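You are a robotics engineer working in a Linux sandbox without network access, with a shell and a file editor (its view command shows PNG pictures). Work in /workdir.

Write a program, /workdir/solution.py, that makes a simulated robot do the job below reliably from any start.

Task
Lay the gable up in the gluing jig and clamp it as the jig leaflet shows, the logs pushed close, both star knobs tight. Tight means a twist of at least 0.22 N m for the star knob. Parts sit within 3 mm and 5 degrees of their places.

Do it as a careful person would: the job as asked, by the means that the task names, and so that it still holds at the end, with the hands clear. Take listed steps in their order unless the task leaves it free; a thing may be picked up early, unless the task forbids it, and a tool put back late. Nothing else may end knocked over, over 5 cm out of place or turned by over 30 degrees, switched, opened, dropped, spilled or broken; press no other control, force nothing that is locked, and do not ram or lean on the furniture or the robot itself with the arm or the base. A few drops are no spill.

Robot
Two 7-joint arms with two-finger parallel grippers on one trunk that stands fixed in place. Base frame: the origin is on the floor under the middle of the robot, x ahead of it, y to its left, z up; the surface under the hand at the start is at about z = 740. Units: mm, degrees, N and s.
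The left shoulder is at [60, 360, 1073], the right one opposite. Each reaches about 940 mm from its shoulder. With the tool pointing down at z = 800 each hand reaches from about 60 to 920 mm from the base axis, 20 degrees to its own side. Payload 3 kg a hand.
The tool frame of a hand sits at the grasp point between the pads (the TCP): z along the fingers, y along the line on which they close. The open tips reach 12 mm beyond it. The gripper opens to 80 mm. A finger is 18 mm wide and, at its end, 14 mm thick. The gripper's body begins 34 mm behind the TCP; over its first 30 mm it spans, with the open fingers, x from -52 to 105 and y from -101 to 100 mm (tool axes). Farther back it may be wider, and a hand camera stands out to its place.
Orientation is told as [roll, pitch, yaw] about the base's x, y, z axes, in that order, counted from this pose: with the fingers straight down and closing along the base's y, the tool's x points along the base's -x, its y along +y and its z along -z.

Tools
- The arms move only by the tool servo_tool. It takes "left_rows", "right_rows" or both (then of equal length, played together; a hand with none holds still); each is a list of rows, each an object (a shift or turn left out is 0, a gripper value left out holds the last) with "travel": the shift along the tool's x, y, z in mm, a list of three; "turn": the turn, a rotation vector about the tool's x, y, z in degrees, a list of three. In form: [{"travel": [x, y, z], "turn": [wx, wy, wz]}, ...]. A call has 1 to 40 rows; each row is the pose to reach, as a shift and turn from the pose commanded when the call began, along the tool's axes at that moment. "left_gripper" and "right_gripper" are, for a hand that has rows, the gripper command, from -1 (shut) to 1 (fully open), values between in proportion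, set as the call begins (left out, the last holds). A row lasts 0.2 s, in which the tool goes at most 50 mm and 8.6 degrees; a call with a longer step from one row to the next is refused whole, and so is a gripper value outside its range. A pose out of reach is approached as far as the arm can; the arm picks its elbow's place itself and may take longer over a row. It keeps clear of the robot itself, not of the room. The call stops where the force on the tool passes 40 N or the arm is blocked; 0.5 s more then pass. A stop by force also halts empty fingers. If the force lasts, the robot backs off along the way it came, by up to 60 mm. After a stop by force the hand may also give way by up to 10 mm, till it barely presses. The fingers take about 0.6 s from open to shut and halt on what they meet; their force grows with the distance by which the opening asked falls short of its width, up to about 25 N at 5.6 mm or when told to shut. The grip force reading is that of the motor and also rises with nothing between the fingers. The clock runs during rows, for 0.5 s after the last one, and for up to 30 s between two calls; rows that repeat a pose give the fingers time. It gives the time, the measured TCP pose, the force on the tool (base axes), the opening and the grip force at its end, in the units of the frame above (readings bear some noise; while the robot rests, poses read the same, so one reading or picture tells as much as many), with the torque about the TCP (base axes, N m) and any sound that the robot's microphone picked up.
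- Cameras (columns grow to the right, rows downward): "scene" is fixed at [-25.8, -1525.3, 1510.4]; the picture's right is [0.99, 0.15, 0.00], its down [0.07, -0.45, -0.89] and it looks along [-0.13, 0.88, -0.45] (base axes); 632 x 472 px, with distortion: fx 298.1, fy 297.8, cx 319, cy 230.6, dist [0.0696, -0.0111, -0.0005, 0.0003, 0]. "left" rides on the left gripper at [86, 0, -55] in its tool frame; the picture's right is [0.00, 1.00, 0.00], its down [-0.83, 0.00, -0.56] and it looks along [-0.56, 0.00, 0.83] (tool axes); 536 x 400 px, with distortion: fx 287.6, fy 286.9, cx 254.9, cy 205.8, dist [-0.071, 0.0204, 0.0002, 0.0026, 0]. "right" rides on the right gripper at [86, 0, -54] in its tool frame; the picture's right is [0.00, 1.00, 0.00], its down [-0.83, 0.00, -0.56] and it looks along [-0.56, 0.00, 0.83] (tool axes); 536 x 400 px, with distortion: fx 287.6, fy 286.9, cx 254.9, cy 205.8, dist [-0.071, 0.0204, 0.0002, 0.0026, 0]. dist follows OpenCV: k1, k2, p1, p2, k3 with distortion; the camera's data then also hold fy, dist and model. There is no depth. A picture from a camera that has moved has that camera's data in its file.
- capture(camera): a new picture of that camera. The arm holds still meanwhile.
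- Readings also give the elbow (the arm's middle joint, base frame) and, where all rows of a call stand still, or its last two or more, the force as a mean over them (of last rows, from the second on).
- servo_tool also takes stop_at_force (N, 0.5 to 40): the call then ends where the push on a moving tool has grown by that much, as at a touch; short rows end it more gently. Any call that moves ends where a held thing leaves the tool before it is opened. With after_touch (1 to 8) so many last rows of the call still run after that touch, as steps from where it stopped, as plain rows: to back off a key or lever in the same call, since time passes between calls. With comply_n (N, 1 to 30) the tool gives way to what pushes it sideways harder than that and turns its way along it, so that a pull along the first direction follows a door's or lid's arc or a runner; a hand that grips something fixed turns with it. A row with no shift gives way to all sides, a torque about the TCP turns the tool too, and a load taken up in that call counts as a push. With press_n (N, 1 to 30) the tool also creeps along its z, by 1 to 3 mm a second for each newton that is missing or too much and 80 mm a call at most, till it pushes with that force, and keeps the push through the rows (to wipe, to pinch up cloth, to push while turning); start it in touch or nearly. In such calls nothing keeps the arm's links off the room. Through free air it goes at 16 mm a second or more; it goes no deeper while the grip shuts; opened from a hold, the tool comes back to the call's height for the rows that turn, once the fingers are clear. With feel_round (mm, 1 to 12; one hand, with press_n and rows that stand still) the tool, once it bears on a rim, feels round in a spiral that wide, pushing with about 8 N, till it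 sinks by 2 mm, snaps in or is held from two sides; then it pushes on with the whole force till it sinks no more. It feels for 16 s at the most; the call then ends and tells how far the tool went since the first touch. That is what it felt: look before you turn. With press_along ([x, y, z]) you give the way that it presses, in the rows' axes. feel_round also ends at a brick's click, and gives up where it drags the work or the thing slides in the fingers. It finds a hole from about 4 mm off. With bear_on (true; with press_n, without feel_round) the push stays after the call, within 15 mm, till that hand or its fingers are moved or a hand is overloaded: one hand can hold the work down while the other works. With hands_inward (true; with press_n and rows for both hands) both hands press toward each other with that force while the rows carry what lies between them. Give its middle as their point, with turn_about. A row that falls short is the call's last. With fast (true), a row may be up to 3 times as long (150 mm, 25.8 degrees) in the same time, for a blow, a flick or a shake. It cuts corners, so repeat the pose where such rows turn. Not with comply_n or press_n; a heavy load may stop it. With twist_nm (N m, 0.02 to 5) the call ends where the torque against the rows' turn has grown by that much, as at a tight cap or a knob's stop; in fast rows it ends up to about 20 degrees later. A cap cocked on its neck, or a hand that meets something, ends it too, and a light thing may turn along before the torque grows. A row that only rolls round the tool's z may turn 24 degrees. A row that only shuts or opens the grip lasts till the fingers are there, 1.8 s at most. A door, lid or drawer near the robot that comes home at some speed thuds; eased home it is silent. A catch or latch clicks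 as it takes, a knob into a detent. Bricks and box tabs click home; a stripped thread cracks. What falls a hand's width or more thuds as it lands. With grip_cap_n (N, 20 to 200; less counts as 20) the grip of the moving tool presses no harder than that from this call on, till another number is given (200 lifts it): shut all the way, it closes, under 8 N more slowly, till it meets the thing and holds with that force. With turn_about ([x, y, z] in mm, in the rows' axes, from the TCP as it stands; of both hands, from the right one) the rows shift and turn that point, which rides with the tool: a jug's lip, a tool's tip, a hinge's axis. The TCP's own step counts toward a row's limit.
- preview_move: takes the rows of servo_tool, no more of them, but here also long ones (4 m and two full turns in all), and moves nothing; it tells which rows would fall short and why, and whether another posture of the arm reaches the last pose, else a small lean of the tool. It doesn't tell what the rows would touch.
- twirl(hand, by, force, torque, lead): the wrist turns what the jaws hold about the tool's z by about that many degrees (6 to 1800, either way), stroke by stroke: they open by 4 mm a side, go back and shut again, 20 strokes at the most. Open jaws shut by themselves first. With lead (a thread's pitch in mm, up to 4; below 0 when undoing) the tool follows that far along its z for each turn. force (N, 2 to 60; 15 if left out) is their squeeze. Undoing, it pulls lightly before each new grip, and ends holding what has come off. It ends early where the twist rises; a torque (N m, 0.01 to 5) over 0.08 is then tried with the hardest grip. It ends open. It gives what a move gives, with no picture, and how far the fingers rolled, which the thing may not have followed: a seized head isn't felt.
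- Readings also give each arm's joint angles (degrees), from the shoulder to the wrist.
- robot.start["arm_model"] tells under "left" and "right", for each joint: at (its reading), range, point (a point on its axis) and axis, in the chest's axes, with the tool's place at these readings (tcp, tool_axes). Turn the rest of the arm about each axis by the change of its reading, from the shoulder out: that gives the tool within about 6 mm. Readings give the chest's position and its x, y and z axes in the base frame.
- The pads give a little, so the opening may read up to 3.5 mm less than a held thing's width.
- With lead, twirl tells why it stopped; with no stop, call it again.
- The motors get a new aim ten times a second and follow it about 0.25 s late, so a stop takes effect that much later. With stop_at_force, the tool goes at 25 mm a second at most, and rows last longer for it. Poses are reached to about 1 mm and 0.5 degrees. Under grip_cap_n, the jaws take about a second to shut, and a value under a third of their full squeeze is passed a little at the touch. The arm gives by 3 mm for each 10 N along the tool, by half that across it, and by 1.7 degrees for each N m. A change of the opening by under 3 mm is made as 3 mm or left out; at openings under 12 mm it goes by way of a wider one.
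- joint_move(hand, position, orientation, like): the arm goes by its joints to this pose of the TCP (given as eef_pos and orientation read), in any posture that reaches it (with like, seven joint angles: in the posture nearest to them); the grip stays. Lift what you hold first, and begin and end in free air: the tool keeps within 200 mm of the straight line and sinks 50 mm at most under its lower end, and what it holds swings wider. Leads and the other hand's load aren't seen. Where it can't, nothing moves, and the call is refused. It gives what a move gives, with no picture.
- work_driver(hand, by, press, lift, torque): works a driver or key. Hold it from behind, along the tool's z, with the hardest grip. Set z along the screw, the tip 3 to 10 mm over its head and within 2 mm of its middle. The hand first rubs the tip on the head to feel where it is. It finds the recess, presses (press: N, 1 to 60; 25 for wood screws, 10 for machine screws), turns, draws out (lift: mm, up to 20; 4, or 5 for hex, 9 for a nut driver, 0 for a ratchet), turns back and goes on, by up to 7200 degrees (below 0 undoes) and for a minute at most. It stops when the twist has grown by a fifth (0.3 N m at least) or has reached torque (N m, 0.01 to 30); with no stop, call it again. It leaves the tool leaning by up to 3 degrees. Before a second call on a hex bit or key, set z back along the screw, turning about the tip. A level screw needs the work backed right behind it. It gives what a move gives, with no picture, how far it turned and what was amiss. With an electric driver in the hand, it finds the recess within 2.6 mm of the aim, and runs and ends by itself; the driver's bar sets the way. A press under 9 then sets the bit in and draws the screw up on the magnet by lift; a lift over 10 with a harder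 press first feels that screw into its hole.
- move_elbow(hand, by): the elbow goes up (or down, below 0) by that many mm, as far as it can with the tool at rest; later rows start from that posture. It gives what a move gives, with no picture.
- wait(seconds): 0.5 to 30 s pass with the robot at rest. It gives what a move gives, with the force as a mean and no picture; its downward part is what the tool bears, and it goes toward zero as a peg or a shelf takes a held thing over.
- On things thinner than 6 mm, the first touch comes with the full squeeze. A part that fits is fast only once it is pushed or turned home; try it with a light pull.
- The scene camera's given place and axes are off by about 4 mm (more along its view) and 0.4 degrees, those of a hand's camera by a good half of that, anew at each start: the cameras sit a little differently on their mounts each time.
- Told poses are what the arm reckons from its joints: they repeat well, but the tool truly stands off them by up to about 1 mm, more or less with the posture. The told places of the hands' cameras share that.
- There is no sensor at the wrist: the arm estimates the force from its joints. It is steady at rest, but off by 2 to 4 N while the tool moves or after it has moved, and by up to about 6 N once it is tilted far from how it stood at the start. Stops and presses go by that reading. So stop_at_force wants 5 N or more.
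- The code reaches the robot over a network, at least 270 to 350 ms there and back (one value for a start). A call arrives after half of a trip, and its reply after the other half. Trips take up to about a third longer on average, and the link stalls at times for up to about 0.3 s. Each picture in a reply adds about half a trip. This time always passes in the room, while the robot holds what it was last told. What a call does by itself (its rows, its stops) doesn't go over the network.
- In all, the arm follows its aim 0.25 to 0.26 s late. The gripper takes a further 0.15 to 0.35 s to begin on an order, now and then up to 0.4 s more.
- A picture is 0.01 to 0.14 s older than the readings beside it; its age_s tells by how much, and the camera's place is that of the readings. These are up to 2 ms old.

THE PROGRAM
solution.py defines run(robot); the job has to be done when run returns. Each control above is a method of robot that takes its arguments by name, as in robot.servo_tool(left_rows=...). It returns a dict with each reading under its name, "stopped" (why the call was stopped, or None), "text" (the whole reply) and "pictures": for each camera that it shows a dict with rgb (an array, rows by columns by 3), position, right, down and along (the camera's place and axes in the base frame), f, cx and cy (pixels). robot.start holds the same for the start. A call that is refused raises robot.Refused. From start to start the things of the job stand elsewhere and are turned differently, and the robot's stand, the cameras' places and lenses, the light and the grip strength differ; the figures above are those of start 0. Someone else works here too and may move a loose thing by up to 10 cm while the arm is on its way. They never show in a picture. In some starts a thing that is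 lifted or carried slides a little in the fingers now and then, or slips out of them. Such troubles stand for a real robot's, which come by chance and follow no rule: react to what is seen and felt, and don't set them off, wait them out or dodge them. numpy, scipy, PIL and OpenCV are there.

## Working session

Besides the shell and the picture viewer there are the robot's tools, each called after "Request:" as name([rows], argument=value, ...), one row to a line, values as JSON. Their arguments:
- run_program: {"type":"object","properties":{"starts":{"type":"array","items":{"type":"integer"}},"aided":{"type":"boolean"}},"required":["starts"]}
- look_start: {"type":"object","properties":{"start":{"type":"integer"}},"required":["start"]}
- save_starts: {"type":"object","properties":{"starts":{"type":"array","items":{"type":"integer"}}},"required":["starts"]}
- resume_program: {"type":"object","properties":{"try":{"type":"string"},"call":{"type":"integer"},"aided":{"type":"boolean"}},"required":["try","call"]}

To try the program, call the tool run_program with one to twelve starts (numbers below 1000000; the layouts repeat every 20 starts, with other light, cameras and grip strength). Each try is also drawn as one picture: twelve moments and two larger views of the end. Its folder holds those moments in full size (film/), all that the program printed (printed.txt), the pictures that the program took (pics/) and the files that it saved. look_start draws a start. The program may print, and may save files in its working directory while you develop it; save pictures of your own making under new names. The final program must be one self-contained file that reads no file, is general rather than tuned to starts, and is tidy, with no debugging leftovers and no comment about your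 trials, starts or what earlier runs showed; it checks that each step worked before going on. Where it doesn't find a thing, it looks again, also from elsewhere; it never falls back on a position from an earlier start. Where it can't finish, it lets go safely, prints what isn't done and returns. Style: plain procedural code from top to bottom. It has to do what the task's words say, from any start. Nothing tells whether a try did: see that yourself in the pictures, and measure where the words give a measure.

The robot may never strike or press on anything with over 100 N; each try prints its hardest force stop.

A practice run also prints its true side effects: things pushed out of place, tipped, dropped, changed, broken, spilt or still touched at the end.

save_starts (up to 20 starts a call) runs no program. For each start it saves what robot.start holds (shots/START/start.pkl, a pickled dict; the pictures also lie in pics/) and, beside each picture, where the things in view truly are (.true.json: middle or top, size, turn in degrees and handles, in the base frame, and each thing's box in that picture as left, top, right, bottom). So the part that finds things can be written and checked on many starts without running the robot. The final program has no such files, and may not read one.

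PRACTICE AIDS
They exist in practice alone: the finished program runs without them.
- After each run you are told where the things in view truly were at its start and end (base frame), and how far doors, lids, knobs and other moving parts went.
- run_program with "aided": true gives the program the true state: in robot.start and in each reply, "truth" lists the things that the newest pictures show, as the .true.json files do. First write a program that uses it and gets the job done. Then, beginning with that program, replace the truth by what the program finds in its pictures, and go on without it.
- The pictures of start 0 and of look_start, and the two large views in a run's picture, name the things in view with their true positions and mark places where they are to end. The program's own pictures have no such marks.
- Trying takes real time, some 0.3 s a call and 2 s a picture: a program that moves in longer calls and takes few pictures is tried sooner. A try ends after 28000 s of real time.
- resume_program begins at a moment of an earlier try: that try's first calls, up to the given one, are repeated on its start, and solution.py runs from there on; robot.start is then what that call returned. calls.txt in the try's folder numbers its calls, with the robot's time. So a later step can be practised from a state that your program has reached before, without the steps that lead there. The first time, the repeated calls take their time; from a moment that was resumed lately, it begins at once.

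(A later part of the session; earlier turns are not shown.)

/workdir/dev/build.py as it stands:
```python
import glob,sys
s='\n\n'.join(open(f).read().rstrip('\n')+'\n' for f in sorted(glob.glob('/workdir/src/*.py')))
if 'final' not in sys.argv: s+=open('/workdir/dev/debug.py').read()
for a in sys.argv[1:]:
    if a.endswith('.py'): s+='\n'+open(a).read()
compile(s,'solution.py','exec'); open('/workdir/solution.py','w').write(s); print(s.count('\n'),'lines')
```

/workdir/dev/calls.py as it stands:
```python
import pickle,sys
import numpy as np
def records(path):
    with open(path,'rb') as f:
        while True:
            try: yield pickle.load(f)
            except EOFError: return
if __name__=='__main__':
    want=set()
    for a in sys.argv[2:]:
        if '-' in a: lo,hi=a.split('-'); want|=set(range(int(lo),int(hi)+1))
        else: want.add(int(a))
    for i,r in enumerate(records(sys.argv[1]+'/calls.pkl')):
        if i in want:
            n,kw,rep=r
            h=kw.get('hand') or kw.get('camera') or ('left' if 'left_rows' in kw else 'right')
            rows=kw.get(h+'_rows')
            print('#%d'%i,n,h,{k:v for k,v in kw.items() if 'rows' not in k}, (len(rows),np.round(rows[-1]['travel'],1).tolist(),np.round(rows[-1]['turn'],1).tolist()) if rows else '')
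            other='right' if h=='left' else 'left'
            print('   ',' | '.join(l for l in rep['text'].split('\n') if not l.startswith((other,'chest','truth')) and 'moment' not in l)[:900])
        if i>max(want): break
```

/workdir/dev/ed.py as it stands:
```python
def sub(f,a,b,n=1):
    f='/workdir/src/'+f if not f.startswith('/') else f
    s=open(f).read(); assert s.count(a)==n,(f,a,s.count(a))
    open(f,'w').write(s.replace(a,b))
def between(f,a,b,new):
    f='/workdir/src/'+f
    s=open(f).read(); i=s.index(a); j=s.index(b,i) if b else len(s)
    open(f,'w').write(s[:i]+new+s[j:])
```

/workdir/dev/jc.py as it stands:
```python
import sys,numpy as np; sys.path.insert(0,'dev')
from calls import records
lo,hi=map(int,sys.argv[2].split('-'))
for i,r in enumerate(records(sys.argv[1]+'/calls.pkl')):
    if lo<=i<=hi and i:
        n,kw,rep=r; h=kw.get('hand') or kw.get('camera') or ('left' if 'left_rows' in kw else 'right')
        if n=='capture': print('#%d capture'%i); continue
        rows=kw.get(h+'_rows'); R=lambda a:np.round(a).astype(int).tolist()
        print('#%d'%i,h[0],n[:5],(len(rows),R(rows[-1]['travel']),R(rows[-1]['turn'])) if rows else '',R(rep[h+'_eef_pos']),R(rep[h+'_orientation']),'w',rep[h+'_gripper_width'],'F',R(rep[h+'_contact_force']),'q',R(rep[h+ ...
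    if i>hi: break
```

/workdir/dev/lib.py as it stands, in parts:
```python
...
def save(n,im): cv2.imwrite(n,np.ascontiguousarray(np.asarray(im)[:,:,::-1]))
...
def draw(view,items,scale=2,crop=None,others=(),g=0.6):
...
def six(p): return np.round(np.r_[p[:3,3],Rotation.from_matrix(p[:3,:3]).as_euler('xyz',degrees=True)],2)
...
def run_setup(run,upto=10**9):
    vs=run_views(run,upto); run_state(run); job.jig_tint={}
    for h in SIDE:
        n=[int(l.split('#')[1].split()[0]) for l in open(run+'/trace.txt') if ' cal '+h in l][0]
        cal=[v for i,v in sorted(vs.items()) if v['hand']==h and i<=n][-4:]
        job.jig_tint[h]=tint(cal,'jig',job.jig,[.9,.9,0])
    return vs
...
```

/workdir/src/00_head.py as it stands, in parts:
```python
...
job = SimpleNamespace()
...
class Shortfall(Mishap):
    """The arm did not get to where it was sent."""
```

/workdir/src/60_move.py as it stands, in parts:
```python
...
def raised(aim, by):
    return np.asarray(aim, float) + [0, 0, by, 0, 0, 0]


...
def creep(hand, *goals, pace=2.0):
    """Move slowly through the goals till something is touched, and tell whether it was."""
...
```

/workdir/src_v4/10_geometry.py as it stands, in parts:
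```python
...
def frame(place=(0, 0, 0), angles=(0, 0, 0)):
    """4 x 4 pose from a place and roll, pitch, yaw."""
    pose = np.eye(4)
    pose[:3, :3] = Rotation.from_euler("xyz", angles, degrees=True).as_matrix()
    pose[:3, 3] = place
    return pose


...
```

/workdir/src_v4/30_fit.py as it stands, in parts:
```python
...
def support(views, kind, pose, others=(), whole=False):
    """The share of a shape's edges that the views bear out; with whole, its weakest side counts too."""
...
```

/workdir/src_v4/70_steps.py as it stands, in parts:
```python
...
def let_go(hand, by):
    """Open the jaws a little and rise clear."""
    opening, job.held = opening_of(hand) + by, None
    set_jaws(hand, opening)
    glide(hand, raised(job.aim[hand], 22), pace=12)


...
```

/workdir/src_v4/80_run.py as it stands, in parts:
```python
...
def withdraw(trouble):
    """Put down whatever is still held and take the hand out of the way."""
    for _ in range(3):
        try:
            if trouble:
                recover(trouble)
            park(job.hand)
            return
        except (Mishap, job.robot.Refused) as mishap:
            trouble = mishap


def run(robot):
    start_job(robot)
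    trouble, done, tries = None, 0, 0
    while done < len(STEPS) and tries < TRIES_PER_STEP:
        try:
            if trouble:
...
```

```bash
cd /workdir && export OMP_NUM_THREADS=1 OPENBLAS_NUM_THREADS=1 && python - <<'E'
exec(open('dev/ed.py').read())
sub('80_run.py','''        except (Mishap, job.robot.Refused) as mishap:
            trouble = mishap


def run''','''        except (Mishap, job.robot.Refused) as mishap:
            trouble = mishap
    if job.held:
        with suppress(Mishap, job.robot.Refused):
            creep(job.hand, raised(job.aim[job.hand], job.table_z - job.aim[job.hand][2]), pace=4)
            let_go(job.hand, 14)


def run''')
E
for r in 031_start244:81 027_start235:80 027_start240:145; do n=${r%:*}; c=${r#*:}; echo == $r; awk -v c=$c '{split($2,a,"#"); if (a[2]+0>=c-8 && a[2]+0<=c+1) print}' runs/$n/trace.txt | grep -v ' fit ' | cut -c1-190; done
```

```text
== 031_start244:81
 177 #74 closer lower log [433.7, 363.3, 752.3, -12.0, 2.5, 99.7] 0.7 [([434.0, 364.0, 752.0], 100.0, 14)]
 177 #74 grasp lower log left [436.2, 338.8, 761.2, -12.0, 2.5, 99.7] open 33.5 cost 1.94 
 184 #76 grasp lower log left [436.1, 338.9, 761.2, -13.5, 2.4, 99.7] open 33.5 cost 1.98 
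 193 #80 TOOK lower log [-25.1, 0.0, 8.2, 180.0, 0.1, 180.0] w 18.6
 193 #81    SHORT ['left hand out of reach, approached as far as the arm can: row 15 (row 15: joint 5, 6 at its end (1 is at the shoulder); short by 5.0 mm and 4.0 degrees)']
 198 #81 MISHAP in put the left arm did not get there
 198 #82    SHORT ['left hand out of reach, approached as far as the arm can: row 2 (row 2: joint 5, 6 at its end (1 is at the shoulder); short by 7.0 mm and 0.0 degrees)']
== 027_start235:80
 175 #75 closer lower log [308.6, 194.2, 756.4, -0.1, -0.0, 84.4] 0.53 [([309.0, 194.0, 756.0], 84.0, 0)]
 175 #75 grasp lower log right [306.1, 169.3, 764.4, 0.1, 0.0, 264.4] open 33.5 cost 4.24 
 187 #78 grasp lower log right [306.1, 169.3, 764.4, 0.1, 0.0, 264.3] open 33.5 cost 4.24 
 190 #80    SHORT ['right hand out of reach, approached as far as the arm can: row 2 (row 2: joint 3, 7 at its end (1 is at the shoulder); short by 4.0 mm and 2.0 degrees)']
 191 #80 MISHAP in take the right arm did not get there
== 027_start240:145
 326 #138 grasp spacer right [433.9, -264.3, 764.7, -23.2, -3.6, 40.3] open 31.1 cost 10.07 
 334 #142 TOOK spacer [0.1, 0.0, 11.4, 162.4, -16.8, 47.6] w 24.3
 339 #144 held [-0.0, -0.5, 12.0, 163.0, -16.2, 47.4] world [695.8, -15.9, 834.1, 0.3, -0.5, 90.1] [([696.0, 55.0, 768.0], -13.0, 0), ([696.0, -15.0, 834.0], -91.0, 0)]
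 339 #144   jig [620.2, 19.4, 760.9, -0.1, -0.0, -0.3] [([620.0, 20.0, 771.0], -90.0, 0)]
 339 #145    SHORT ['right hand out of reach, approached as far as the arm can: row 10 (row 10: the arm is stretched; short by 2.0 mm and 4.0 degrees)']
 343 #145 MISHAP in put the right arm did not get there
```

```bash
cd /workdir && export OMP_NUM_THREADS=1 OPENBLAS_NUM_THREADS=1 && python dev/mk_resume.py 031_start244:81 027_start235:80 027_start240:145 && python - <<'E'
exec(open('dev/lib.py').read())
X={}
for n,held in (('031_start244',('lower log',18.6,[-25.1, 0.0, 8.2, 180.0, 0.1, 180.0])),('027_start235',None),('027_start240',('spacer',24.3,[-0.0, -0.5, 12.0, 163.0, -16.2, 47.4]))):
    r=next(iter(records('runs/'+n+'/calls.pkl')))
    X[n]=({k:r[k] for k in ('arm_model','left_joint angles','right_joint angles')},held)
s=open('dev/x_resume.py').read()
s+='''
_X=%r
_sj2=start_job
def start_job(robot):
    _sj2(robot); r=robot.start
    key=r['left_eef_pos'][0]+r['right_eef_pos'][0]+r['left_eef_pos'][1]+r['right_eef_pos'][1]
    i=int(np.argmin([abs(k-key) for k in _S])); extra,held=list(_X.values())[i]
    robot.start=dict(r,**extra)
    if held: job.held=SimpleNamespace(kind=held[0],width=held[1],pose=frame(held[2][:3],held[2][3:]))
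    job.first=True
_n3=do_next_step
def do_next_step(after_mishap):
    if job.first: job.first=False; raise Shortfall('as before')
    _n3(after_mishap)
'''%X
open('dev/x_unw.py','w').write(s)
E
python dev/build.py dev/x_unw.py; ls runs | tail -2
```

```text
031_start244:81 2 left 198.0
027_start235:80 2 right 191.1
027_start240:145 5 right 342.8
1687 lines
031_start263
031_start264
```

Request:
resume_program(try="031_start244", call=81, aided=true)

```text
start 244: the program ran to its end; ended at 276 s after 38 calls; force stops 0; side effects: none; picture: runs/032_start244/film.png
truly, at the start (base frame, mm): eaves mitered log middle [625.0, 421.0, 756.0], turned -90.0 degrees; lower mitered log middle [434.0, 364.0, 752.0], turned 100.0 degrees; upper mitered log middle [690.0, 413.0, 756.0], turned -90.0 degrees; peak mitered log middle [531.0, 474.0, 756.0], turned 86.0 degrees; heel spacer middle [641.0, -261.0, 756.0], turned 81.0 degrees; clamping bar middle [454.0, -239.0, 753.0], turned -71.0 degrees; thick washer middle [634.0, -97.0, 758.0], turned -90.0 degrees; heel spacer middle [702.0, -314.0, 756.0], turned -154.0 degrees; clamping bar middle [570.0, -247.0, 755.0], turned -96.0 degrees; thick washer middle [634.0, -167.0, 758.0], turned -90.0 degrees; star knob middle [754.0, -180.0, 759.0], turned -97.0 degrees; star knob middle [712.0, -113.0, 759.0], turned 144.0 degrees; gable stock board middle [600.0, 425.0, 744.0], turned -90.0 degrees; gluing jig middle [620.0, 120.0, 771.0], turned -90.0 degrees; clamp board middle [614.0, -187.0, 751.0], turned -90.0 degrees
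truly, at the end (base frame, mm): eaves mitered log middle [625.0, 421.0, 756.0], turned -90.0 degrees; lower mitered log middle [580.0, 120.0, 768.0], turned -90.0 degrees; upper mitered log middle [599.0, 120.0, 768.0], turned -90.0 degrees; peak mitered log middle [619.0, 120.0, 768.0], turned -90.0 degrees; clamping bar middle [454.0, -239.0, 753.0], turned -71.0 degrees; thick washer middle [634.0, -97.0, 758.0], turned -90.0 degrees; clamping bar middle [570.0, -247.0, 755.0], turned -96.0 degrees; star knob middle [754.0, -180.0, 759.0], turned -97.0 degrees; star knob middle [712.0, -113.0, 759.0], turned 144.0 degrees; gluing jig middle [620.0, 120.0, 771.0], turned -90.0 degrees; jig leaflet middle [885.0, 170.0, 873.0], turned -90.0 degrees; gable stock board middle [600.0, 425.0, 744.0], turned -90.0 degrees; clamp board middle [614.0, -187.0, 751.0], turned -90.0 degrees
Setback: as before
ENOUGH 3
```

Request:
resume_program(try="027_start235", call=80, aided=true)

```text
start 235: the program ran to its end; ended at 296 s after 46 calls; force stops 0; side effects: none; picture: runs/033_start235/film.png
truly, at the start (base frame, mm): eaves mitered log middle [475.0, 221.0, 756.0], turned -90.0 degrees; lower mitered log middle [309.0, 194.0, 756.0], turned 84.0 degrees; upper mitered log middle [540.0, 213.0, 756.0], turned -90.0 degrees; peak mitered log middle [396.0, 276.0, 756.0], turned -37.0 degrees; heel spacer middle [589.0, -411.0, 756.0], turned 78.0 degrees; clamping bar middle [352.0, -389.0, 755.0], turned 92.0 degrees; heel spacer middle [538.0, -410.0, 756.0], turned -39.0 degrees; clamping bar middle [393.0, -369.0, 755.0], turned -87.0 degrees; star knob middle [474.0, -422.0, 759.0], turned 176.0 degrees; star knob middle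 [589.0, -467.0, 759.0], turned 158.0 degrees; gable stock board middle [450.0, 225.0, 744.0], turned -90.0 degrees; doll blanket middle [744.0, 375.0, 761.0], its own corners [[713.0, 375.0, 741.0], [721.0, 277.0, 742.0], [759.0, 308.0, 753.0], [848.0, 493.0, 750.0]], 29% lying open; jig leaflet middle [729.0, -47.0, 873.0], turned -91.0 degrees; bed leaflet middle [739.0, -500.0, 873.0], turned -90.0 degrees; clamp board middle [444.0, -386.0, 751.0], turned -87.0 degrees; gluing jig middle [470.0, -80.0, 771.0], turned -90.0 degrees
truly, at the end (base frame, mm): eaves mitered log middle [475.0, 221.0, 756.0], turned -90.0 degrees; lower mitered log middle [430.0, -80.0, 768.0], turned -90.0 degrees; upper mitered log middle [449.0, -80.0, 768.0], turned -90.0 degrees; peak mitered log middle [469.0, -80.0, 768.0], turned -90.0 degrees; clamping bar middle [352.0, -389.0, 755.0], turned 92.0 degrees; thick washer middle [459.0, -295.0, 758.0], turned -87.0 degrees; clamping bar middle [393.0, -369.0, 755.0], turned -87.0 degrees; star knob middle [474.0, -422.0, 759.0], turned 176.0 degrees; gluing jig middle [470.0, -80.0, 771.0], turned -90.0 degrees; jig leaflet middle [729.0, -47.0, 873.0], turned -91.0 degrees; gable stock board middle [450.0, 225.0, 744.0], turned -90.0 degrees; clamp board middle [444.0, -386.0, 751.0], turned -87.0 degrees
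Setback: as before
ENOUGH 3
```

Request:
resume_program(try="027_start240", call=145, aided=true)

```text
start 240: the program ran to its end; ended at 413 s after 37 calls; force stops 0; side effects: none; picture: runs/034_start240/film.png
truly, at the start (base frame, mm): eaves mitered log middle [625.0, 321.0, 756.0], turned -90.0 degrees; lower mitered log middle [462.0, 302.0, 756.0], turned -70.0 degrees; upper mitered log middle [690.0, 313.0, 756.0], turned -90.0 degrees; peak mitered log middle [560.0, 403.0, 756.0], turned -118.0 degrees; heel spacer middle [523.0, -412.0, 756.0], turned -54.0 degrees; clamping bar middle [439.0, -377.0, 751.0], turned 92.0 degrees; thick washer middle [610.0, -201.0, 758.0], turned -88.0 degrees; heel spacer middle [436.0, -265.0, 753.0], turned 2.0 degrees; clamping bar middle [530.0, -264.0, 755.0], turned 91.0 degrees; thick washer middle [613.0, -271.0, 758.0], turned -88.0 degrees; star knob middle [758.0, -268.0, 753.0], turned 166.0 degrees; star knob middle [673.0, -415.0, 759.0], turned 39.0 degrees; gable stock board middle [600.0, 325.0, 744.0], turned -90.0 degrees; clamp board middle [594.0, -292.0, 751.0], turned -88.0 degrees; gluing jig middle [620.0, 20.0, 771.0], turned -90.0 degrees
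truly, at the end (base frame, mm): eaves mitered log middle [560.0, 20.0, 768.0], turned -90.0 degrees; lower mitered log middle [580.0, 20.0, 768.0], turned -90.0 degrees; upper mitered log middle [599.0, 20.0, 768.0], turned -90.0 degrees; peak mitered log middle [619.0, 20.0, 768.0], turned -90.0 degrees; heel spacer middle [696.0, 55.0, 768.0], turned -13.0 degrees; clamping bar middle [438.0, -377.0, 751.0], turned 92.0 degrees; thick washer middle [610.0, -201.0, 758.0], turned -88.0 degrees; heel spacer middle [696.0, -15.0, 768.0], turned -29.0 degrees; clamping bar middle [530.0, -264.0, 755.0], turned 91.0 degrees; star knob middle [758.0, -268.0, 753.0], turned 166.0 degrees; star knob middle [673.0, -415.0, 759.0], turned 39.0 degrees; gluing jig middle [620.0, 20.0, 771.0], turned -90.0 degrees; jig leaflet middle [872.0, 54.0, 873.0], turned -89.0 degrees; gable stock board middle [600.0, 325.0, 744.0], turned -90.0 degrees; clamp board middle [594.0, -292.0, 751.0], turned -88.0 degrees
Setback: as before
ENOUGH 6
```

```bash
cd /workdir && export OMP_NUM_THREADS=1 OPENBLAS_NUM_THREADS=1 && for r in 032_start244 033_start235 034_start240; do echo == $r; python dev/jc.py $r 1-13 | cut -c1-170; grep -E "PUSHED|MISHAP|ASIDE|SHORT|UNWOUND|DRAG|TIGHTENED|thread False" runs/$r/trace.txt | cut -c1-160; done
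```

```text
== 032_start244
 198 #1    SHORT ['left hand out of reach, approached as far as the arm can: row 2 (row 2: joint 5, 6 at its end (1 is at the shoulder); short by 7.0 mm and 0.0
 216 #11 UNWOUND [4.5, -18.9, 1.9, 137.6, 0.7, 61.3, 5.8]
 234 #19 ASIDE [('lower log', [462.2, 118.8, 747.3, -0.2, 0.0, -89.8], np.float64(0.76))]
== 033_start235
 211 #12 UNWOUND [-6.7, 2.4, 16.1, 112.6, -0.5, 65.0, 9.5]
== 034_start240
 358 #11 UNWOUND [10.8, -3.4, 12.7, 123.4, 0.8, 59.8, 23.1]
 372 #19 ASIDE [('spacer', [462.3, 20.9, 748.0, 0.0, 0.0, -1.5], np.float64(0.92))]Traceback (most recent call last):
  File "/workdir/dev/jc.py", line 4, in <module>
    for i,r in enumerate(records(sys.argv[1]+'/calls.pkl')):
               ~~~~~~~~~^^^^^^^^^^^^^^^^^^^^^^^^^^^^^^^^^^^
  File "/workdir/dev/calls.py", line 4, in records
    with open(path,'rb') as f:
         ~~~~^^^^^^^^^^^
FileNotFoundError: [Errno 2] No such file or directory: '032_start244/calls.pkl'
Traceback (most recent call last):
  File "/workdir/dev/jc.py", line 4, in <module>
    for i,r in enumerate(records(sys.argv[1]+'/calls.pkl')):
               ~~~~~~~~~^^^^^^^^^^^^^^^^^^^^^^^^^^^^^^^^^^^
  File "/workdir/dev/calls.py", line 4, in records
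    with open(path,'rb') as f:
         ~~~~^^^^^^^^^^^
FileNotFoundError: [Errno 2] No such file or directory: '033_start235/calls.pkl'
Traceback (most recent call last):
  File "/workdir/dev/jc.py", line 4, in <module>
    for i,r in enumerate(records(sys.argv[1]+'/calls.pkl')):
               ~~~~~~~~~^^^^^^^^^^^^^^^^^^^^^^^^^^^^^^^^^^^
  File "/workdir/dev/calls.py", line 4, in records
    with open(path,'rb') as f:
         ~~~~^^^^^^^^^^^
FileNotFoundError: [Errno 2] No such file or directory: '034_start240/calls.pkl'
```

```bash
cd /workdir && for r in 031_start263 031_start264 031_start260; do echo == $r; grep -E "PUSHED|MISHAP|ASIDE|SHORT|UNWOUND|DRAG|TIGHTENED|thread False|TOOK" runs/$r/trace.txt | cut -c1-170; done
```

```text
== 031_start263
  97 #38 TOOK peak log [0.2, 0.0, 8.1, -180.0, -0.1, -180.0] w 18.8
 139 #57 TOOK upper log [-8.1, 0.0, 7.2, 180.0, 0.1, 180.0] w 18.8
 181 #76 TOOK lower log [24.7, 0.0, 8.2, 180.0, 0.0, 0.0] w 18.5
 193 #80 MISHAP in put the lower log met something on its way down
 215 #89 ASIDE [('lower log', [517.5, -31.2, 746.9, 0.0, -0.1, 89.7], np.float64(0.74))]
 237 #96 TOOK lower log [-24.3, 0.0, 8.8, 180.0, -0.1, 180.0] w 18.5
 310 #124 TOOK eaves log [-45.1, 0.0, 7.7, -180.0, 0.2, -180.0] w 18.5
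 393 #148 MISHAP in take the spacer is no longer where it was
 456 #166 TOOK spacer [0.2, 0.0, 8.2, 179.9, 0.0, 105.2] w 24.4
 491 #183 TOOK spacer [0.1, 0.0, 8.0, 179.9, -0.0, 90.0] w 24.6
 531 #200 TOOK bar [46.7, 0.0, 8.5, -180.0, 0.0, -180.0] w 21.0
 567 #209 MISHAP in put the right arm did not get there
 576 #213 UNWOUND [-17.8, -8.5, -31.9, 122.5, -5.0, 64.9, -27.4]
 646 #231 TOOK bar [47.1, 0.0, 8.0, -180.0, -0.1, -180.0] w 21.0
 678 #246 TOOK washer [0.6, 0.0, 7.9, 180.0, 0.2, 179.7] w 22.7
 709 #261 TOOK washer [-0.6, 0.0, 8.4, -179.9, 0.2, -164.9] w 22.1
 738 #276 TOOK knob [0.3, 0.0, 12.0, 180.0, 0.1, 165.0] w 34.4
1142 #332 TOOK knob [3.3, 0.0, 11.1, 180.0, -48.0, -179.9] w 35.6
1159 #340 ASIDE [('knob', [508.6, -31.9, 752.1, -0.0, -0.0, -0.2], np.float64(0.6))]
1173 #346 TOOK knob [-0.3, 0.0, 11.9, 179.9, -0.1, -149.9] w 35.3
== 031_start264
  99 #38 TOOK peak log [-0.0, 0.0, 8.3, 180.0, 0.1, 180.0] w 18.7
 144 #57 TOOK upper log [-8.0, 0.0, 8.4, 180.0, 0.0, 180.0] w 18.7
 194 #80 TOOK lower log [-24.7, 0.0, 7.9, -180.0, 0.0, -180.0] w 18.7
 240 #99 TOOK eaves log [-44.9, 0.0, 8.9, -180.0, -0.2, -180.0] w 18.7
 314 #127 TOOK spacer [-0.2, 0.0, 8.3, 176.8, -11.5, -164.3] w 25.0
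 346 #142 TOOK spacer [0.1, 0.0, 7.7, -180.0, 0.1, -179.9] w 25.0
 398 #164 TOOK bar [47.1, 0.0, 7.6, 180.0, -0.1, 180.0] w 21.1
 436 #180 TOOK bar [-47.4, 0.0, 8.2, 180.0, -0.1, 0.0] w 21.1
 482 #196 TOOK washer [0.2, 0.0, 6.9, -180.0, -0.0, 135.1] w 22.6
 491 #201 thread False [654.8, 155.6, 802.4, 0.0, 0.0, -29.6] [654.5, 155.5, 802.4, -0.1, 0.0, -29.7]
 508 #209 thread False [654.8, 155.5, 802.2, -0.2, 1.0, -29.9] [650.7, 157.2, 802.5, -0.1, 1.1, -29.7]
 526 #217 thread False [654.4, 154.4, 802.6, 0.3, 2.1, -29.7] [651.2, 157.0, 802.7, -0.1, 2.1, -29.7]
 543 #226 ASIDE [('washer', [458.4, 118.3, 743.3, -0.0, -0.0, 0.3], np.float64(0.88))]
 562 #231 MISHAP in take the jaws did not close on the washer
 625 #251 TOOK washer [-0.2, 0.0, 7.1, 179.9, 0.1, 135.1] w 22.6
 646 #258 thread False [654.2, 155.2, 803.0, -0.1, 2.5, -29.9] [649.9, 157.6, 802.8, -0.1, 2.5, -29.7]
 664 #266 thread False [654.1, 155.2, 802.3, 0.0, 3.5, -29.5] [650.9, 157.1, 802.9, -0.1, 3.4, -29.7]
 682 #274 thread False [654.3, 154.9, 803.0, -0.2, 5.0, -29.7] [651.5, 156.5, 803.1, -0.1, 5.1, -29.7]
 699 #283 ASIDE [('washer', [457.6, 118.2, 749.0, 0.0, -0.0, -0.1], np.float64(0.6))]
 722 #289 TOOK washer [-0.3, 0.0, 8.3, -180.0, 0.0, 45.2] w 22.6
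 790 #310 MISHAP in take the washer is no longer where it was
 871 #338 MISHAP in take the washer slipped out of the fingers
 956 #366 TOOK washer [-0.8, 0.0, 11.5, 179.9, 0.1, 135.1] w 22.2
 996 #382 TOOK knob [0.3, 0.0, 12.6, 180.0, -0.2, -179.9] w 35.5
1211 #400 TOOK knob [0.6, 0.0, 12.0, -180.0, -0.0, 165.0] w 34.3
== 031_start260
  89 #38 TOOK peak log [-0.4, 0.0, 8.6, 180.0, -0.0, 180.0] w 18.7
 129 #57 TOOK upper log [-7.6, 0.0, 8.5, 180.0, 0.1, 180.0] w 18.7
 168 #76 TOOK lower log [-25.1, 0.0, 7.3, -180.0, 0.0, -180.0] w 18.7
 207 #95 TOOK eaves log [-44.7, 0.0, 8.7, 180.0, -0.1, 180.0] w 18.7
 292 #123 TOOK spacer [0.0, 0.0, 7.8, -180.0, 0.1, -179.8] w 25.0
 334 #144 TOOK spacer [1.5, 0.0, 12.5, 171.5, -8.4, 45.7] w 24.4
 365 #159 TOOK bar [46.4, 0.0, 7.8, 180.0, -0.2, 180.0] w 21.1
 404 #178 TOOK bar [47.3, 0.0, 12.4, -180.0, -0.1, -180.0] w 21.1
 436 #193 TOOK washer [-0.4, 0.0, 8.0, 179.9, -0.2, -164.7] w 22.4
 452 #200 thread False [653.6, 55.1, 799.8, 0.1, 1.4, 30.1] [649.6, 52.4, 800.4, 0.1, 1.3, 30.3]
 466 #208 thread False [653.9, 54.4, 800.8, 0.2, 3.0, 30.3] [650.2, 53.1, 800.7, 0.1, 2.9, 30.3]
 500 #226 TOOK washer [0.4, 0.0, 8.3, -180.0, 0.1, -165.1] w 22.4
 515 #233 thread False [654.4, -14.5, 800.1, 0.0, 1.7, 29.7] [651.0, -16.6, 800.6, 0.1, 1.8, 29.8]
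 530 #241 thread False [655.0, -14.8, 800.0, 0.3, 2.8, 29.6] [651.6, -16.3, 800.8, 0.1, 2.9, 29.8]
 545 #249 thread False [654.9, -14.7, 801.0, 0.2, 5.1, 29.9] [652.0, -15.9, 801.1, 0.1, 5.2, 29.8]
 561 #258 ASIDE [('washer', [457.7, 19.0, 741.8, 0.0, 0.0, -0.7], np.float64(0.96))]
 575 #264 TOOK washer [0.2, 0.0, 11.8, 179.8, -0.2, -135.0] w 22.6
 642 #287 TOOK knob [0.1, 0.0, 12.5, -180.0, -0.0, 135.1] w 34.6
 876 #311 TOOK knob [3.7, 0.0, 10.7, -141.9, -31.5, 123.7] w 34.6
 892 #319 ASIDE [('knob', [459.4, -16.5, 751.6, -0.0, 0.0, -15.2], np.float64(0.66))]
 905 #325 TOOK knob [-0.1, 0.0, 12.4, -180.0, 0.0, -119.8] w 35.4
```

```bash
cd /workdir && sed -n '/#193 TOOK/,/#258 ASIDE/p' runs/031_start260/trace.txt | grep -v -E "jig|loose" | cut -c1-230; cat dev/montage.py; cat src/30_fit.py
```

```text
 436 #193 TOOK washer [-0.4, 0.0, 8.0, 179.9, -0.2, -164.7] w 22.4
 440 #195      fit washer 1 0.55 moved [3.9, 3.0, -2.9]
 440 #195      fit washer 18 0.55 moved [-3.9, -1.5, -3.0]
 440 #195 held [-5.3, 0.7, 10.9, -179.7, 1.0, -164.7] world [657.1, 57.7, 834.2, 0.3, -0.9, 14.8] [([610.0, -201.0, 758.0], -88.0, 0), ([654.0, 56.0, 837.0], -73.0, 0)]
 442 #197    stop servo_tool [649.7, 52.9, 811.6] F [0.4, -4.1, 0.4] w 22.4 stopped in row 11 (right hand): the force on the tool changed by as much as was asked; the commanded pose now  []
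 445 #198    stop servo_tool [653.5, 55.3, 799.8] F [0.1, -3.2, 1.4] w 22.4 stopped in row 3 (right hand): it sank and bears again, or is held from two sides; the commanded pose is now t []
 452 #200      fit washer 1 0.53 moved [-1.8, -1.2, 1.4]
 452 #200      fit washer 18 0.53 moved [-10.2, -6.1, -0.6]
 452 #200 held [-5.1, 0.5, 10.8, -179.2, 2.9, -164.7] world [657.5, 58.0, 788.9, 0.5, -1.5, 14.8] [([610.0, -201.0, 758.0], -88.0, 0), ([654.0, 56.0, 791.0], -74.0, 0)]
 452 #200 thread False [653.6, 55.1, 799.8, 0.1, 1.4, 30.1] [649.6, 52.4, 800.4, 0.1, 1.3, 30.3]
 456 #203      fit washer 1 0.69 moved [-1.4, -1.1, 1.4]
 456 #203      fit washer 18 0.69 moved [-9.9, -6.0, -0.2]
 456 #203 held [-4.9, 0.3, 10.5, -179.3, 2.6, -164.7] world [653.0, 55.4, 833.8, 0.0, 0.2, 14.8] [([610.0, -201.0, 758.0], -88.0, 0), ([650.0, 53.0, 836.0], -74.0, 1)]
 458 #205    stop servo_tool [650.7, 53.4, 811.6] F [0.4, -0.8, 0.1] w 22.4 stopped in row 10 (right hand): the force on the tool changed by as much as was asked; the commanded pose now  []
 461 #206    stop servo_tool [653.8, 54.7, 799.8] F [-1.6, -3.6, 1.4] w 22.4 stopped in row 3 (right hand): it sank and bears again, or is held from two sides; the commanded pose is now t []
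 466 #208      fit washer 1 0.5 moved [-0.9, -0.3, 0.4]
 466 #208      fit washer 18 0.5 moved [-9.2, -5.2, -1.1]
 466 #208 held [-4.8, 0.5, 10.7, -178.8, 4.7, -164.6] world [657.3, 57.0, 789.9, 0.6, -1.7, 15.0] [([610.0, -201.0, 758.0], -88.0, 0), ([654.0, 55.0, 793.0], -73.0, 0)]
 466 #208 thread False [653.9, 54.4, 800.8, 0.2, 3.0, 30.3] [650.2, 53.1, 800.7, 0.1, 2.9, 30.3]
 470 #211      fit washer 1 0.59 moved [-0.7, -0.4, 0.7]
 470 #211      fit washer 18 0.59 moved [-9.1, -5.3, -0.5]
 470 #211 held [-4.7, 0.5, 10.5, -178.9, 4.1, -164.7] world [654.3, 55.0, 833.8, -0.3, 0.7, 15.0] [([610.0, -201.0, 758.0], -88.0, 0), ([652.0, 53.0, 836.0], -73.0, 2)]
 472 #213    stop servo_tool [650.7, 54.0, 811.5] F [0.5, -1.2, -0.9] w 22.4 stopped in row 12 (right hand): the force on the tool changed by as much as was asked; the commanded pose now  []
 475 #214    stop servo_tool [653.3, 55.0, 800.1] F [-0.5, -2.2, -1.1] w 22.4 stopped in row 3 (right hand): it sank and bears again, or is held from two sides; the commanded pose is now t []
 482 #216      fit washer 1 0.51 moved [-2.0, -1.4, 1.9]
 482 #216      fit washer 18 0.51 moved [-10.5, -6.3, 0.8]
 482 #216 held [-4.4, 0.3, 10.3, -178.6, 5.3, -164.6] world [656.1, 57.2, 790.4, 0.4, -0.9, 15.0] [([610.0, -201.0, 758.0], -88.0, 0), ([654.0, 55.0, 793.0], -74.0, 0)]
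 482 #216 thread True [653.2, 55.1, 801.0, 0.2, 4.5, 30.3] [650.7, 53.1, 800.9, 0.1, 4.4, 30.3]
 488 #220      fit washer 1 0.76 moved [0.5, -0.2, 0.0]
 488 #220      fit washer 1 0.76 moved [0.5, -0.2, 0.0]
 488 #220 CHECK washer [0.5, -0.2, 0.0] 0.0 0.76
 488 #220      fit eaves log 1 0.65 moved [0.0, 0.2, -0.0]
 488 #220      fit eaves log 8 0.66 moved [-0.2, -0.2, -0.1]
 488 #220 CHECK eaves log [0.0, 0.2, -0.0] -0.1 0.65
 492 #222      fit washer 1 0.78 moved [0.1, 0.2, -0.2]
 492 #222 grasp washer right [609.6, -200.7, 766.8, 0.0, 0.0, 14.3] open 38.2 cost 0.94 
 500 #226 TOOK washer [0.4, 0.0, 8.3, -180.0, 0.1, -165.1] w 22.4
 503 #228      fit washer 1 0.56 moved [3.2, 2.5, -2.5]
 503 #228      fit washer 18 0.56 moved [-4.7, -2.1, -2.3]
 503 #228 held [-3.6, 0.6, 10.7, -179.6, 1.5, -165.0] world [656.7, -12.2, 833.9, 0.5, -1.2, 15.2] [([654.0, -14.0, 836.0], -72.0, 0), ([654.0, 55.0, 789.0], -74.0, 0)]
 505 #230    stop servo_tool [650.9, -16.2, 811.9] F [0.8, -1.1, 1.0] w 22.4 stopped in row 9 (right hand): the force on the tool changed by as much as was asked; the commanded pose now l []
 508 #231    stop servo_tool [654.1, -14.6, 800.0] F [0.8, -1.7, 0.0] w 22.4 stopped in row 3 (right hand): it sank and bears again, or is held from two sides; the commanded pose is now t []
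 515 #233      fit washer 1 0.53 moved [-2.0, -1.3, 1.3]
 515 #233      fit washer 18 0.53 moved [-10.6, -6.2, 0.0]
 515 #233 held [-3.4, 0.4, 10.9, -179.4, 2.4, -165.0] world [656.8, -12.6, 789.1, 0.2, -0.8, 14.8] [([654.0, -15.0, 791.0], -73.0, 0), ([654.0, 55.0, 789.0], -74.0, 0)]
 515 #233 thread False [654.4, -14.5, 800.1, 0.0, 1.7, 29.7] [651.0, -16.6, 800.6, 0.1, 1.8, 29.8]
 518 #236      fit washer 1 0.64 moved [-1.3, -0.9, 1.8]
 518 #236      fit washer 18 0.64 moved [-9.9, -5.8, 0.8]
 518 #236 held [-3.2, 0.3, 10.1, -179.3, 2.7, -165.0] world [653.9, -14.9, 834.4, -0.0, -0.0, 14.8] [([652.0, -17.0, 836.0], -73.0, 1), ([654.0, 55.0, 789.0], -74.0, 0)]
 521 #238    stop servo_tool [652.6, -15.2, 811.8] F [0.3, -1.8, -0.2] w 22.4 stopped in row 11 (right hand): the force on the tool changed by as much as was asked; the commanded pose now  []
 524 #239    stop servo_tool [655.0, -14.8, 799.9] F [0.8, -2.2, 0.0] w 22.4 stopped in row 3 (right hand): it sank and bears again, or is held from two sides; the commanded pose is now t []
 530 #241      fit washer 1 0.47 moved [-2.0, -1.2, 1.5]
 530 #241      fit washer 18 0.47 moved [-10.4, -6.0, 0.6]
 530 #241 held [-2.9, 0.3, 10.1, -178.8, 4.5, -165.0] world [656.9, -13.3, 789.7, 0.7, -1.7, 14.6] [([655.0, -15.0, 792.0], -73.0, 1), ([654.0, 55.0, 789.0], -74.0, 0)]
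 530 #241 thread False [655.0, -14.8, 800.0, 0.3, 2.8, 29.6] [651.6, -16.3, 800.8, 0.1, 2.9, 29.8]
 534 #244      fit washer 1 0.6 moved [-0.4, -0.5, 0.8]
 534 #244      fit washer 18 0.6 moved [-8.8, -5.3, 0.4]
 534 #244 held [-2.8, 0.0, 9.8, -178.7, 4.8, -165.0] world [652.9, -14.5, 834.4, 0.2, 0.2, 15.1] [([651.0, -16.0, 836.0], -73.0, 1), ([654.0, 55.0, 789.0], -74.0, 0)]
 536 #246    stop servo_tool [652.7, -15.1, 811.0] F [0.8, -1.2, -2.6] w 22.4 stopped in row 12 (right hand): the force on the tool changed by as much as was asked; the commanded pose now  []
 540 #247    stop servo_tool [654.7, -14.3, 800.3] F [0.1, -3.6, 0.3] w 22.4 stopped in row 3 (right hand): it sank and bears again, or is held from two sides; the commanded pose is now t []
 545 #249      fit washer 1 0.43 moved [0.2, 0.6, -1.0]
 545 #249      fit washer 18 0.43 moved [-8.1, -4.2, -1.3]
 545 #249 held [-2.9, 0.4, 10.4, -177.6, 9.0, -164.9] world [656.4, -13.3, 790.4, 1.2, -4.0, 14.9] [([654.0, -15.0, 793.0], -73.0, 2), ([654.0, 55.0, 789.0], -74.0, 0)]
 545 #249 thread False [654.9, -14.7, 801.0, 0.2, 5.1, 29.9] [652.0, -15.9, 801.1, 0.1, 5.2, 29.8]
 561 #258 ASIDE [('washer', [457.7, 19.0, 741.8, 0.0, 0.0, -0.7], np.float64(0.96))]
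import cv2,sys,numpy as np
run=sys.argv[1]; ims=[]
for n in sys.argv[2:]:
    import glob
    f=glob.glob(f'runs/{run}/pics/{int(n):03d}_*.png')[0]; im=cv2.imread(f); im=(255*(im/255.)**0.6).astype(np.uint8)[::-1,::-1].copy()
    cv2.putText(im,n,(5,20),0,0.7,(0,255,255),2); ims.append(im)
while len(ims)%3: ims.append(ims[0]*0)
cv2.imwrite('/tmp/a.png',np.vstack([np.hstack(ims[i:i+3]) for i in range(0,len(ims),3)]))
# ---------------------------------------------------------------- fitting shapes to pictures

def make_view(picture, hand, tool, opening):
    """A picture with all that is needed to compare shapes with it."""
    camera = np.eye(4)
    camera[:3, :3] = Rotation.from_matrix(np.array([picture[k] for k in ("right", "down", "along")]).T).as_matrix()
    camera[:3, 3] = picture["position"]
    raw = np.asarray(picture["rgb"], np.float32)
    image = cv2.GaussianBlur(raw, (0, 0), 0.8)
    slope = np.abs(cv2.Sobel(image, cv2.CV_32F, 1, 1, ksize=3)).mean(axis=2)
    back = inverse(tool)
    return {"hand": hand, "camera": camera, "tool": tool, "opening": opening, "image": image,
            "noise": 0.15 + 0.25 * float(np.median(slope)),
            "lens": (picture["f"], picture.get("fy", picture["f"]), picture["cx"], picture["cy"],
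                     *picture.get("dist", (0, 0, 0, 0, 0))),
            "fingers": [convex(piece) @ back for piece in finger_corners(opening, 1.0)]}


def camera_of(view):
    """The camera's true pose: the told one, corrected for how it sits on its mount."""
    return view["camera"] @ job.mount[view["hand"]]


def pixels(view, local):
    """Picture coordinates of points given in the camera's frame."""
    fx, fy, cx, cy, k1, k2, p1, p2, k3 = view["lens"]
    depth = np.maximum(local[..., 2], 1.0)
    x, y = np.clip(local[..., 0] / depth, -1.5, 1.5), np.clip(local[..., 1] / depth, -1.5, 1.5)
    r = x * x + y * y
    gain = 1 + r * (k1 + r * (k2 + r * k3))
    return np.stack([fx * (x * gain + 2 * p1 * x * y + p2 * (r + 2 * x * x)) + cx,
                     fy * (y * gain + p1 * (r + 2 * y * y) + 2 * p2 * x * y) + cy], axis=-1)


def project(view, points):
    return pixels(view, apply(inverse(camera_of(view)), points))


def in_picture(view, at, margin=3):
    height, width = view["image"].shape[:2]
    return np.all((at > margin) & (at < [width - 1 - margin, height - 1 - margin]), axis=-1)


def sample(image, at):
    at = at.astype(np.float32)
    return cv2.remap(image, at[..., 0], at[..., 1], cv2.INTER_LINEAR, borderMode=cv2.BORDER_REPLICATE)


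def hidden_by(planes, points, eye):
    """Which points have the convex solid between them and the eye."""
    near = points @ planes[:, :3].T + planes[:, 3]
    far = planes[:, :3] @ eye + planes[:, 3]
    crossing = near / np.where(np.abs(near - far) < 1e-9, 1e-9, near - far)
    enters = np.where(near > 0, np.where(far < near, crossing, 9.0), 0.0).max(axis=1)
    leaves = np.where((near <= 0) & (far > 0), crossing, 1.0).min(axis=1)
    return leaves - enters > 0.004


def solids_of(things):
    return [planes @ inverse(thing.pose) for thing in things for planes in SHAPES[thing.kind]["solids"]]


def visible_edges(view, kind, pose, others=()):
    """Indices of the shape's edge samples that this view can show."""
    shape = SHAPES[kind]
    eye = camera_of(view)[:3, 3]
    local_eye = apply(inverse(pose), eye)
    sight = local_eye - shape["points"]
    sight /= np.linalg.norm(sight, axis=1)[:, None]
    a, b = (shape["face_a"] * sight).sum(axis=1), (shape["face_b"] * sight).sum(axis=1)
    shown = np.where(shape["smooth"], a * b < 0, (a > 0.1) | (b > 0.1))
    points = apply(pose, shape["points"])
    index = np.flatnonzero(shown & in_picture(view, project(view, points)))
    if len(shape["solids"]) > 1:
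        for owner, planes in enumerate(shape["solids"]):
            index = index[(shape["owner"][index] == owner) | ~hidden_by(planes, shape["points"][index], local_eye)]
    for planes in list(others) + view["fingers"]:
        index = index[~hidden_by(planes, points[index], eye)]
    return index


def find_edges(view, at, normal, span):
    """How far along each normal the picture has its edge, and how sure that is (0 to 1)."""
    offsets = np.arange(-np.ceil(span) - 3, np.ceil(span) + 4)
    line = at[:, None] + offsets[None, :, None] * normal[:, None]
    tangent = (normal[:, ::-1] * [1, -1])[:, None]
    left, middle, right = (sample(view["image"], line + shift * tangent) for shift in (-1.3, 0, 1.3))
    profile = (left + middle + right) / 3
    slope = np.linalg.norm(profile[:, 2:] - profile[:, :-2], axis=2) / 2
    askew = np.linalg.norm(right - left, axis=2)[:, 1:-1] / 2.6
    before, peak, after = slope[:, 1:-3], slope[:, 2:-2], slope[:, 3:-1]
    floor = np.minimum(slope[:, :-4], slope[:, 4:])
    clear = np.maximum(peak - floor, 0) / (view["noise"] + 0.01 * profile[:, 3:-3].mean(axis=2))
    square = np.exp(-4 * (askew[:, 2:-2] / (peak + 1e-6)) ** 2)
    sure = (peak >= before) * (peak > after) * square * clear ** 2 / (clear ** 2 + 4)
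    where = offsets[3:-3] + 0.5 * (before - after) / np.minimum(before - 2 * peak + after, -1e-6)
    best = np.argmax(sure * np.log(2 + clear) * np.exp(-np.minimum((where / span) ** 2, 50)), axis=1)
    rows = np.arange(len(at))
    return np.clip(where[rows, best], -span - 1, span + 1), sure[rows, best]


def edge_terms(view, kind, pose, index, span):
    """Misses of the edge samples, their sureness, and their change with a step of the camera."""
    shape = SHAPES[kind]
    to_camera = inverse(camera_of(view)) @ pose
    local = apply(to_camera, shape["points"][index])
    moved = pixels(view, local + 0.1 * np.r_[np.zeros((1, 3)), np.eye(3)][:, None])
    change = np.moveaxis(moved[1:] - moved[0], 0, 2) * 10
    tangent = np.einsum("nij,nj->ni", change, shape["tangents"][index] @ to_camera[:3, :3].T)
    normal = tangent[:, ::-1] * [1, -1] / (np.linalg.norm(tangent, axis=1)[:, None] + 1e-9)
    miss, sure = find_edges(view, moved[0], normal, span)
    pull = np.einsum("ni,nij->nj", normal, change)
    return miss, sure, local, pull, to_camera


def fit(views, kind, start, slack, others=(), spans=(6, 6, 4, 4, 2.5, 2.5, 1.5), axes=None, mount_slack=None):
    """Fit a shape's pose to the edges in the views, searching so many pixels (spans) in turn.

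    slack is how far the pose may plausibly be from start, along and about the given axes
    (the base's if none). With mount_slack the camera's seat on its mount is fitted as well."""
    hand = views[0]["hand"]
    pivot = np.eye(4) if axes is None else axes.copy()
    pivot[:3, 3] = start[:3, 3]
    prior = 1 / np.r_[slack, np.full(6, 1e-6) if mount_slack is None else mount_slack] ** 2
    total, pose, mount = np.zeros(12), start, job.mount[hand]
    for count, span in enumerate(spans):
        if count % 2 == 0:
            shown = [visible_edges(view, kind, pose, others) for view in views]
        matrix, vector = np.diag(prior), -prior * total
        for view, index in zip(views, shown):
            if len(index) < 8:
                continue
            miss, sure, local, pull, to_camera = edge_terms(view, kind, pose, index, span)
            turn = camera_of(view)[:3, :3].T @ pivot[:3, :3]
            lever = np.radians(np.cross(local - to_camera[:3, 3], pull))
            rows = np.c_[pull @ turn, lever @ turn, -pull, -np.radians(np.cross(local, pull))]
            weight = sure / (1 + (2.5 * miss / span) ** 2) ** 2
            matrix += rows.T @ (rows * weight[:, None])
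            vector += rows.T @ (weight * miss)
        total += np.linalg.solve(matrix, vector)
        pose = pivot @ stepped(total[:6]) @ inverse(pivot) @ start
        if mount_slack is not None:
            job.mount[hand] = mount @ stepped(total[6:])
    return pose


def sides_of(kind, pose):
    """The groups of a shape's edges of which each must be seen: ends and length, or a washer's hole and rim."""
    shape = SHAPES[kind]
    if kind == "washer":
        hole = np.linalg.norm(shape["points"], axis=1) < 8
        return [hole, ~hole]
    if not shape["round"]:
        crosswise, lengthwise = np.abs(shape["tangents"][:, 0]) < 0.9, [1, 0, 0]
    elif abs(pose[2, 2]) < 0.6:
        crosswise, lengthwise = shape["tangents"][:, 2] > 0.9, np.cross(pose[2, :3], [0, 0, 1])
    else:
        return [np.s_[:]]
    return [~crosswise] + [crosswise & (side * shape["points"] @ lengthwise > 0) for side in (-1, 1)]


def support(views, kind, pose, others=(), whole=False):
    """The share of a shape's edges that the views bear out; with whole, its weakest side counts too."""
    shape = SHAPES[kind]
    seen, expected = np.zeros((2, len(shape["points"])))
    for view in views:
        index = visible_edges(view, kind, pose, others)
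        if len(index) >= 8:
            miss, sure = edge_terms(view, kind, pose, index, 1.5)[:2]
            seen[index] += sure * np.exp(-0.5 * (miss / 0.9) ** 2) * shape["weight"][index]
            expected[index] += shape["weight"][index]
    share = seen.sum() / max(expected.sum(), 25)
    if whole:
        share = np.sqrt(share * min(seen[side].sum() / max(expected[side].sum(), 4) for side in sides_of(kind, pose)))
    return share


def best_fit(views, kind, starts, slack, others=(), whole=False, **options):
    """The best of the fits from several starting poses, as a thing with a kind, pose and score."""
    poses = [fit(views, kind, start, slack, others, **options) for start in starts]
    scores = [support(views, kind, pose, others, whole) for pose in poses]
    return SimpleNamespace(kind=kind, pose=poses[np.argmax(scores)], score=max(scores), views=views)
```

```bash
cd /workdir && export OMP_NUM_THREADS=1 OPENBLAS_NUM_THREADS=1 && cat > dev/t_wash.py <<'E'
exec(open('dev/lib.py').read())
ims=[]
for run,c,h0,h1 in (('031_start260',195,[-0.4, 0.0, 8.0, 179.9, -0.2, -164.7],[-5.3, 0.7, 10.9, -179.7, 1.0, -164.7]),('031_start260',200,[-0.4, 0.0, 8.0, 179.9, -0.2, -164.7],[-5.1, 0.5, 10.8, -179.2, 2.9, -164.7])):
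    vs=run_setup('runs/'+run,c); v=vs[c]; print(v['hand'],six(job.mount[v['hand']]))
    for h in (h0,h1):
        p=v['tool']@frame(h[:3],h[3:]); print(support([v],'washer',p))
        ims.append(draw(v,[('washer',p)],scale=5,crop=(500,450)))
save('/tmp/a.png',np.vstack([np.hstack(ims[:2]),np.hstack(ims[2:])]))
E
python dev/t_wash.py; cat dev/t_slip.py | head -50; ls -d runs/* | cut -d_ -f1 | uniq -c | tr '\n' ' '
```

```text
right [ 1.3 -0.4 -3.  -0.3  0.  -0.1]
0.233648577325616
0.5105840113450086
right [ 1.3 -0.4 -3.  -0.3  0.  -0.1]
0.2903315876569527
0.3765331428640929
exec(open('dev/lib.py').read())
import re
for f in sorted(glob.glob('runs/0[01][09]_start*/trace.txt')):
    took=None
    for l in open(f):
        m=re.search(r'TOOK (.*?) (\[.*?\])',l)
        if m: kind=m[1]; t=eval(m[2]); took=frame(t[:3],t[3:]); first=True
        m=re.search(r'#(\d+) held (\[.*?\]) world (\[.*?\]) (\[.*\])',l)
        if m and first:
            first=False
            h,w,tr=eval(m[2]),eval(m[3]),eval(m[4]); H=frame(h[:3],h[3:]); W=frame(w[:3],w[3:]); tool=W@inverse(H)
            if not tr: continue
            c=min(tr,key=lambda t:np.linalg.norm(np.array(t[0])-w[:3]))
            loc=apply(inverse(tool),c[0]); e0=loc-took[:3,3]; e1=loc-H[:3,3]
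            if max(np.abs(e0).max(),np.abs(e1).max())>1.9: print(f[5:17],m[1],kind,'true-took',np.round(e0,1),'true-fit',np.round(e1,1),'turn',np.round(Rotation.from_matrix(H[:3,:3]@took[:3,:3].T).as_rotvec(degrees=True),1),'tilt',c[2],round(tilt_of(W)))
      1 runs/002       1 runs/003       1 runs/004       1 runs/005       1 runs/006       1 runs/007       8 runs/008       6 runs/009       8 runs/010       1 runs/011       1 runs/012       1 runs/013       1 runs/014      10 runs/015       6 runs/016       1 runs/017       1 runs/018       1 runs/019       1 runs/020       1 runs/021       1 runs/022      10 runs/023      10 runs/024       3 runs/025       6 runs/026      12 runs/027       1 runs/028       1 runs/029       3 runs/030      12 runs/031       1 runs/032       1 runs/033       1 runs/034 
```

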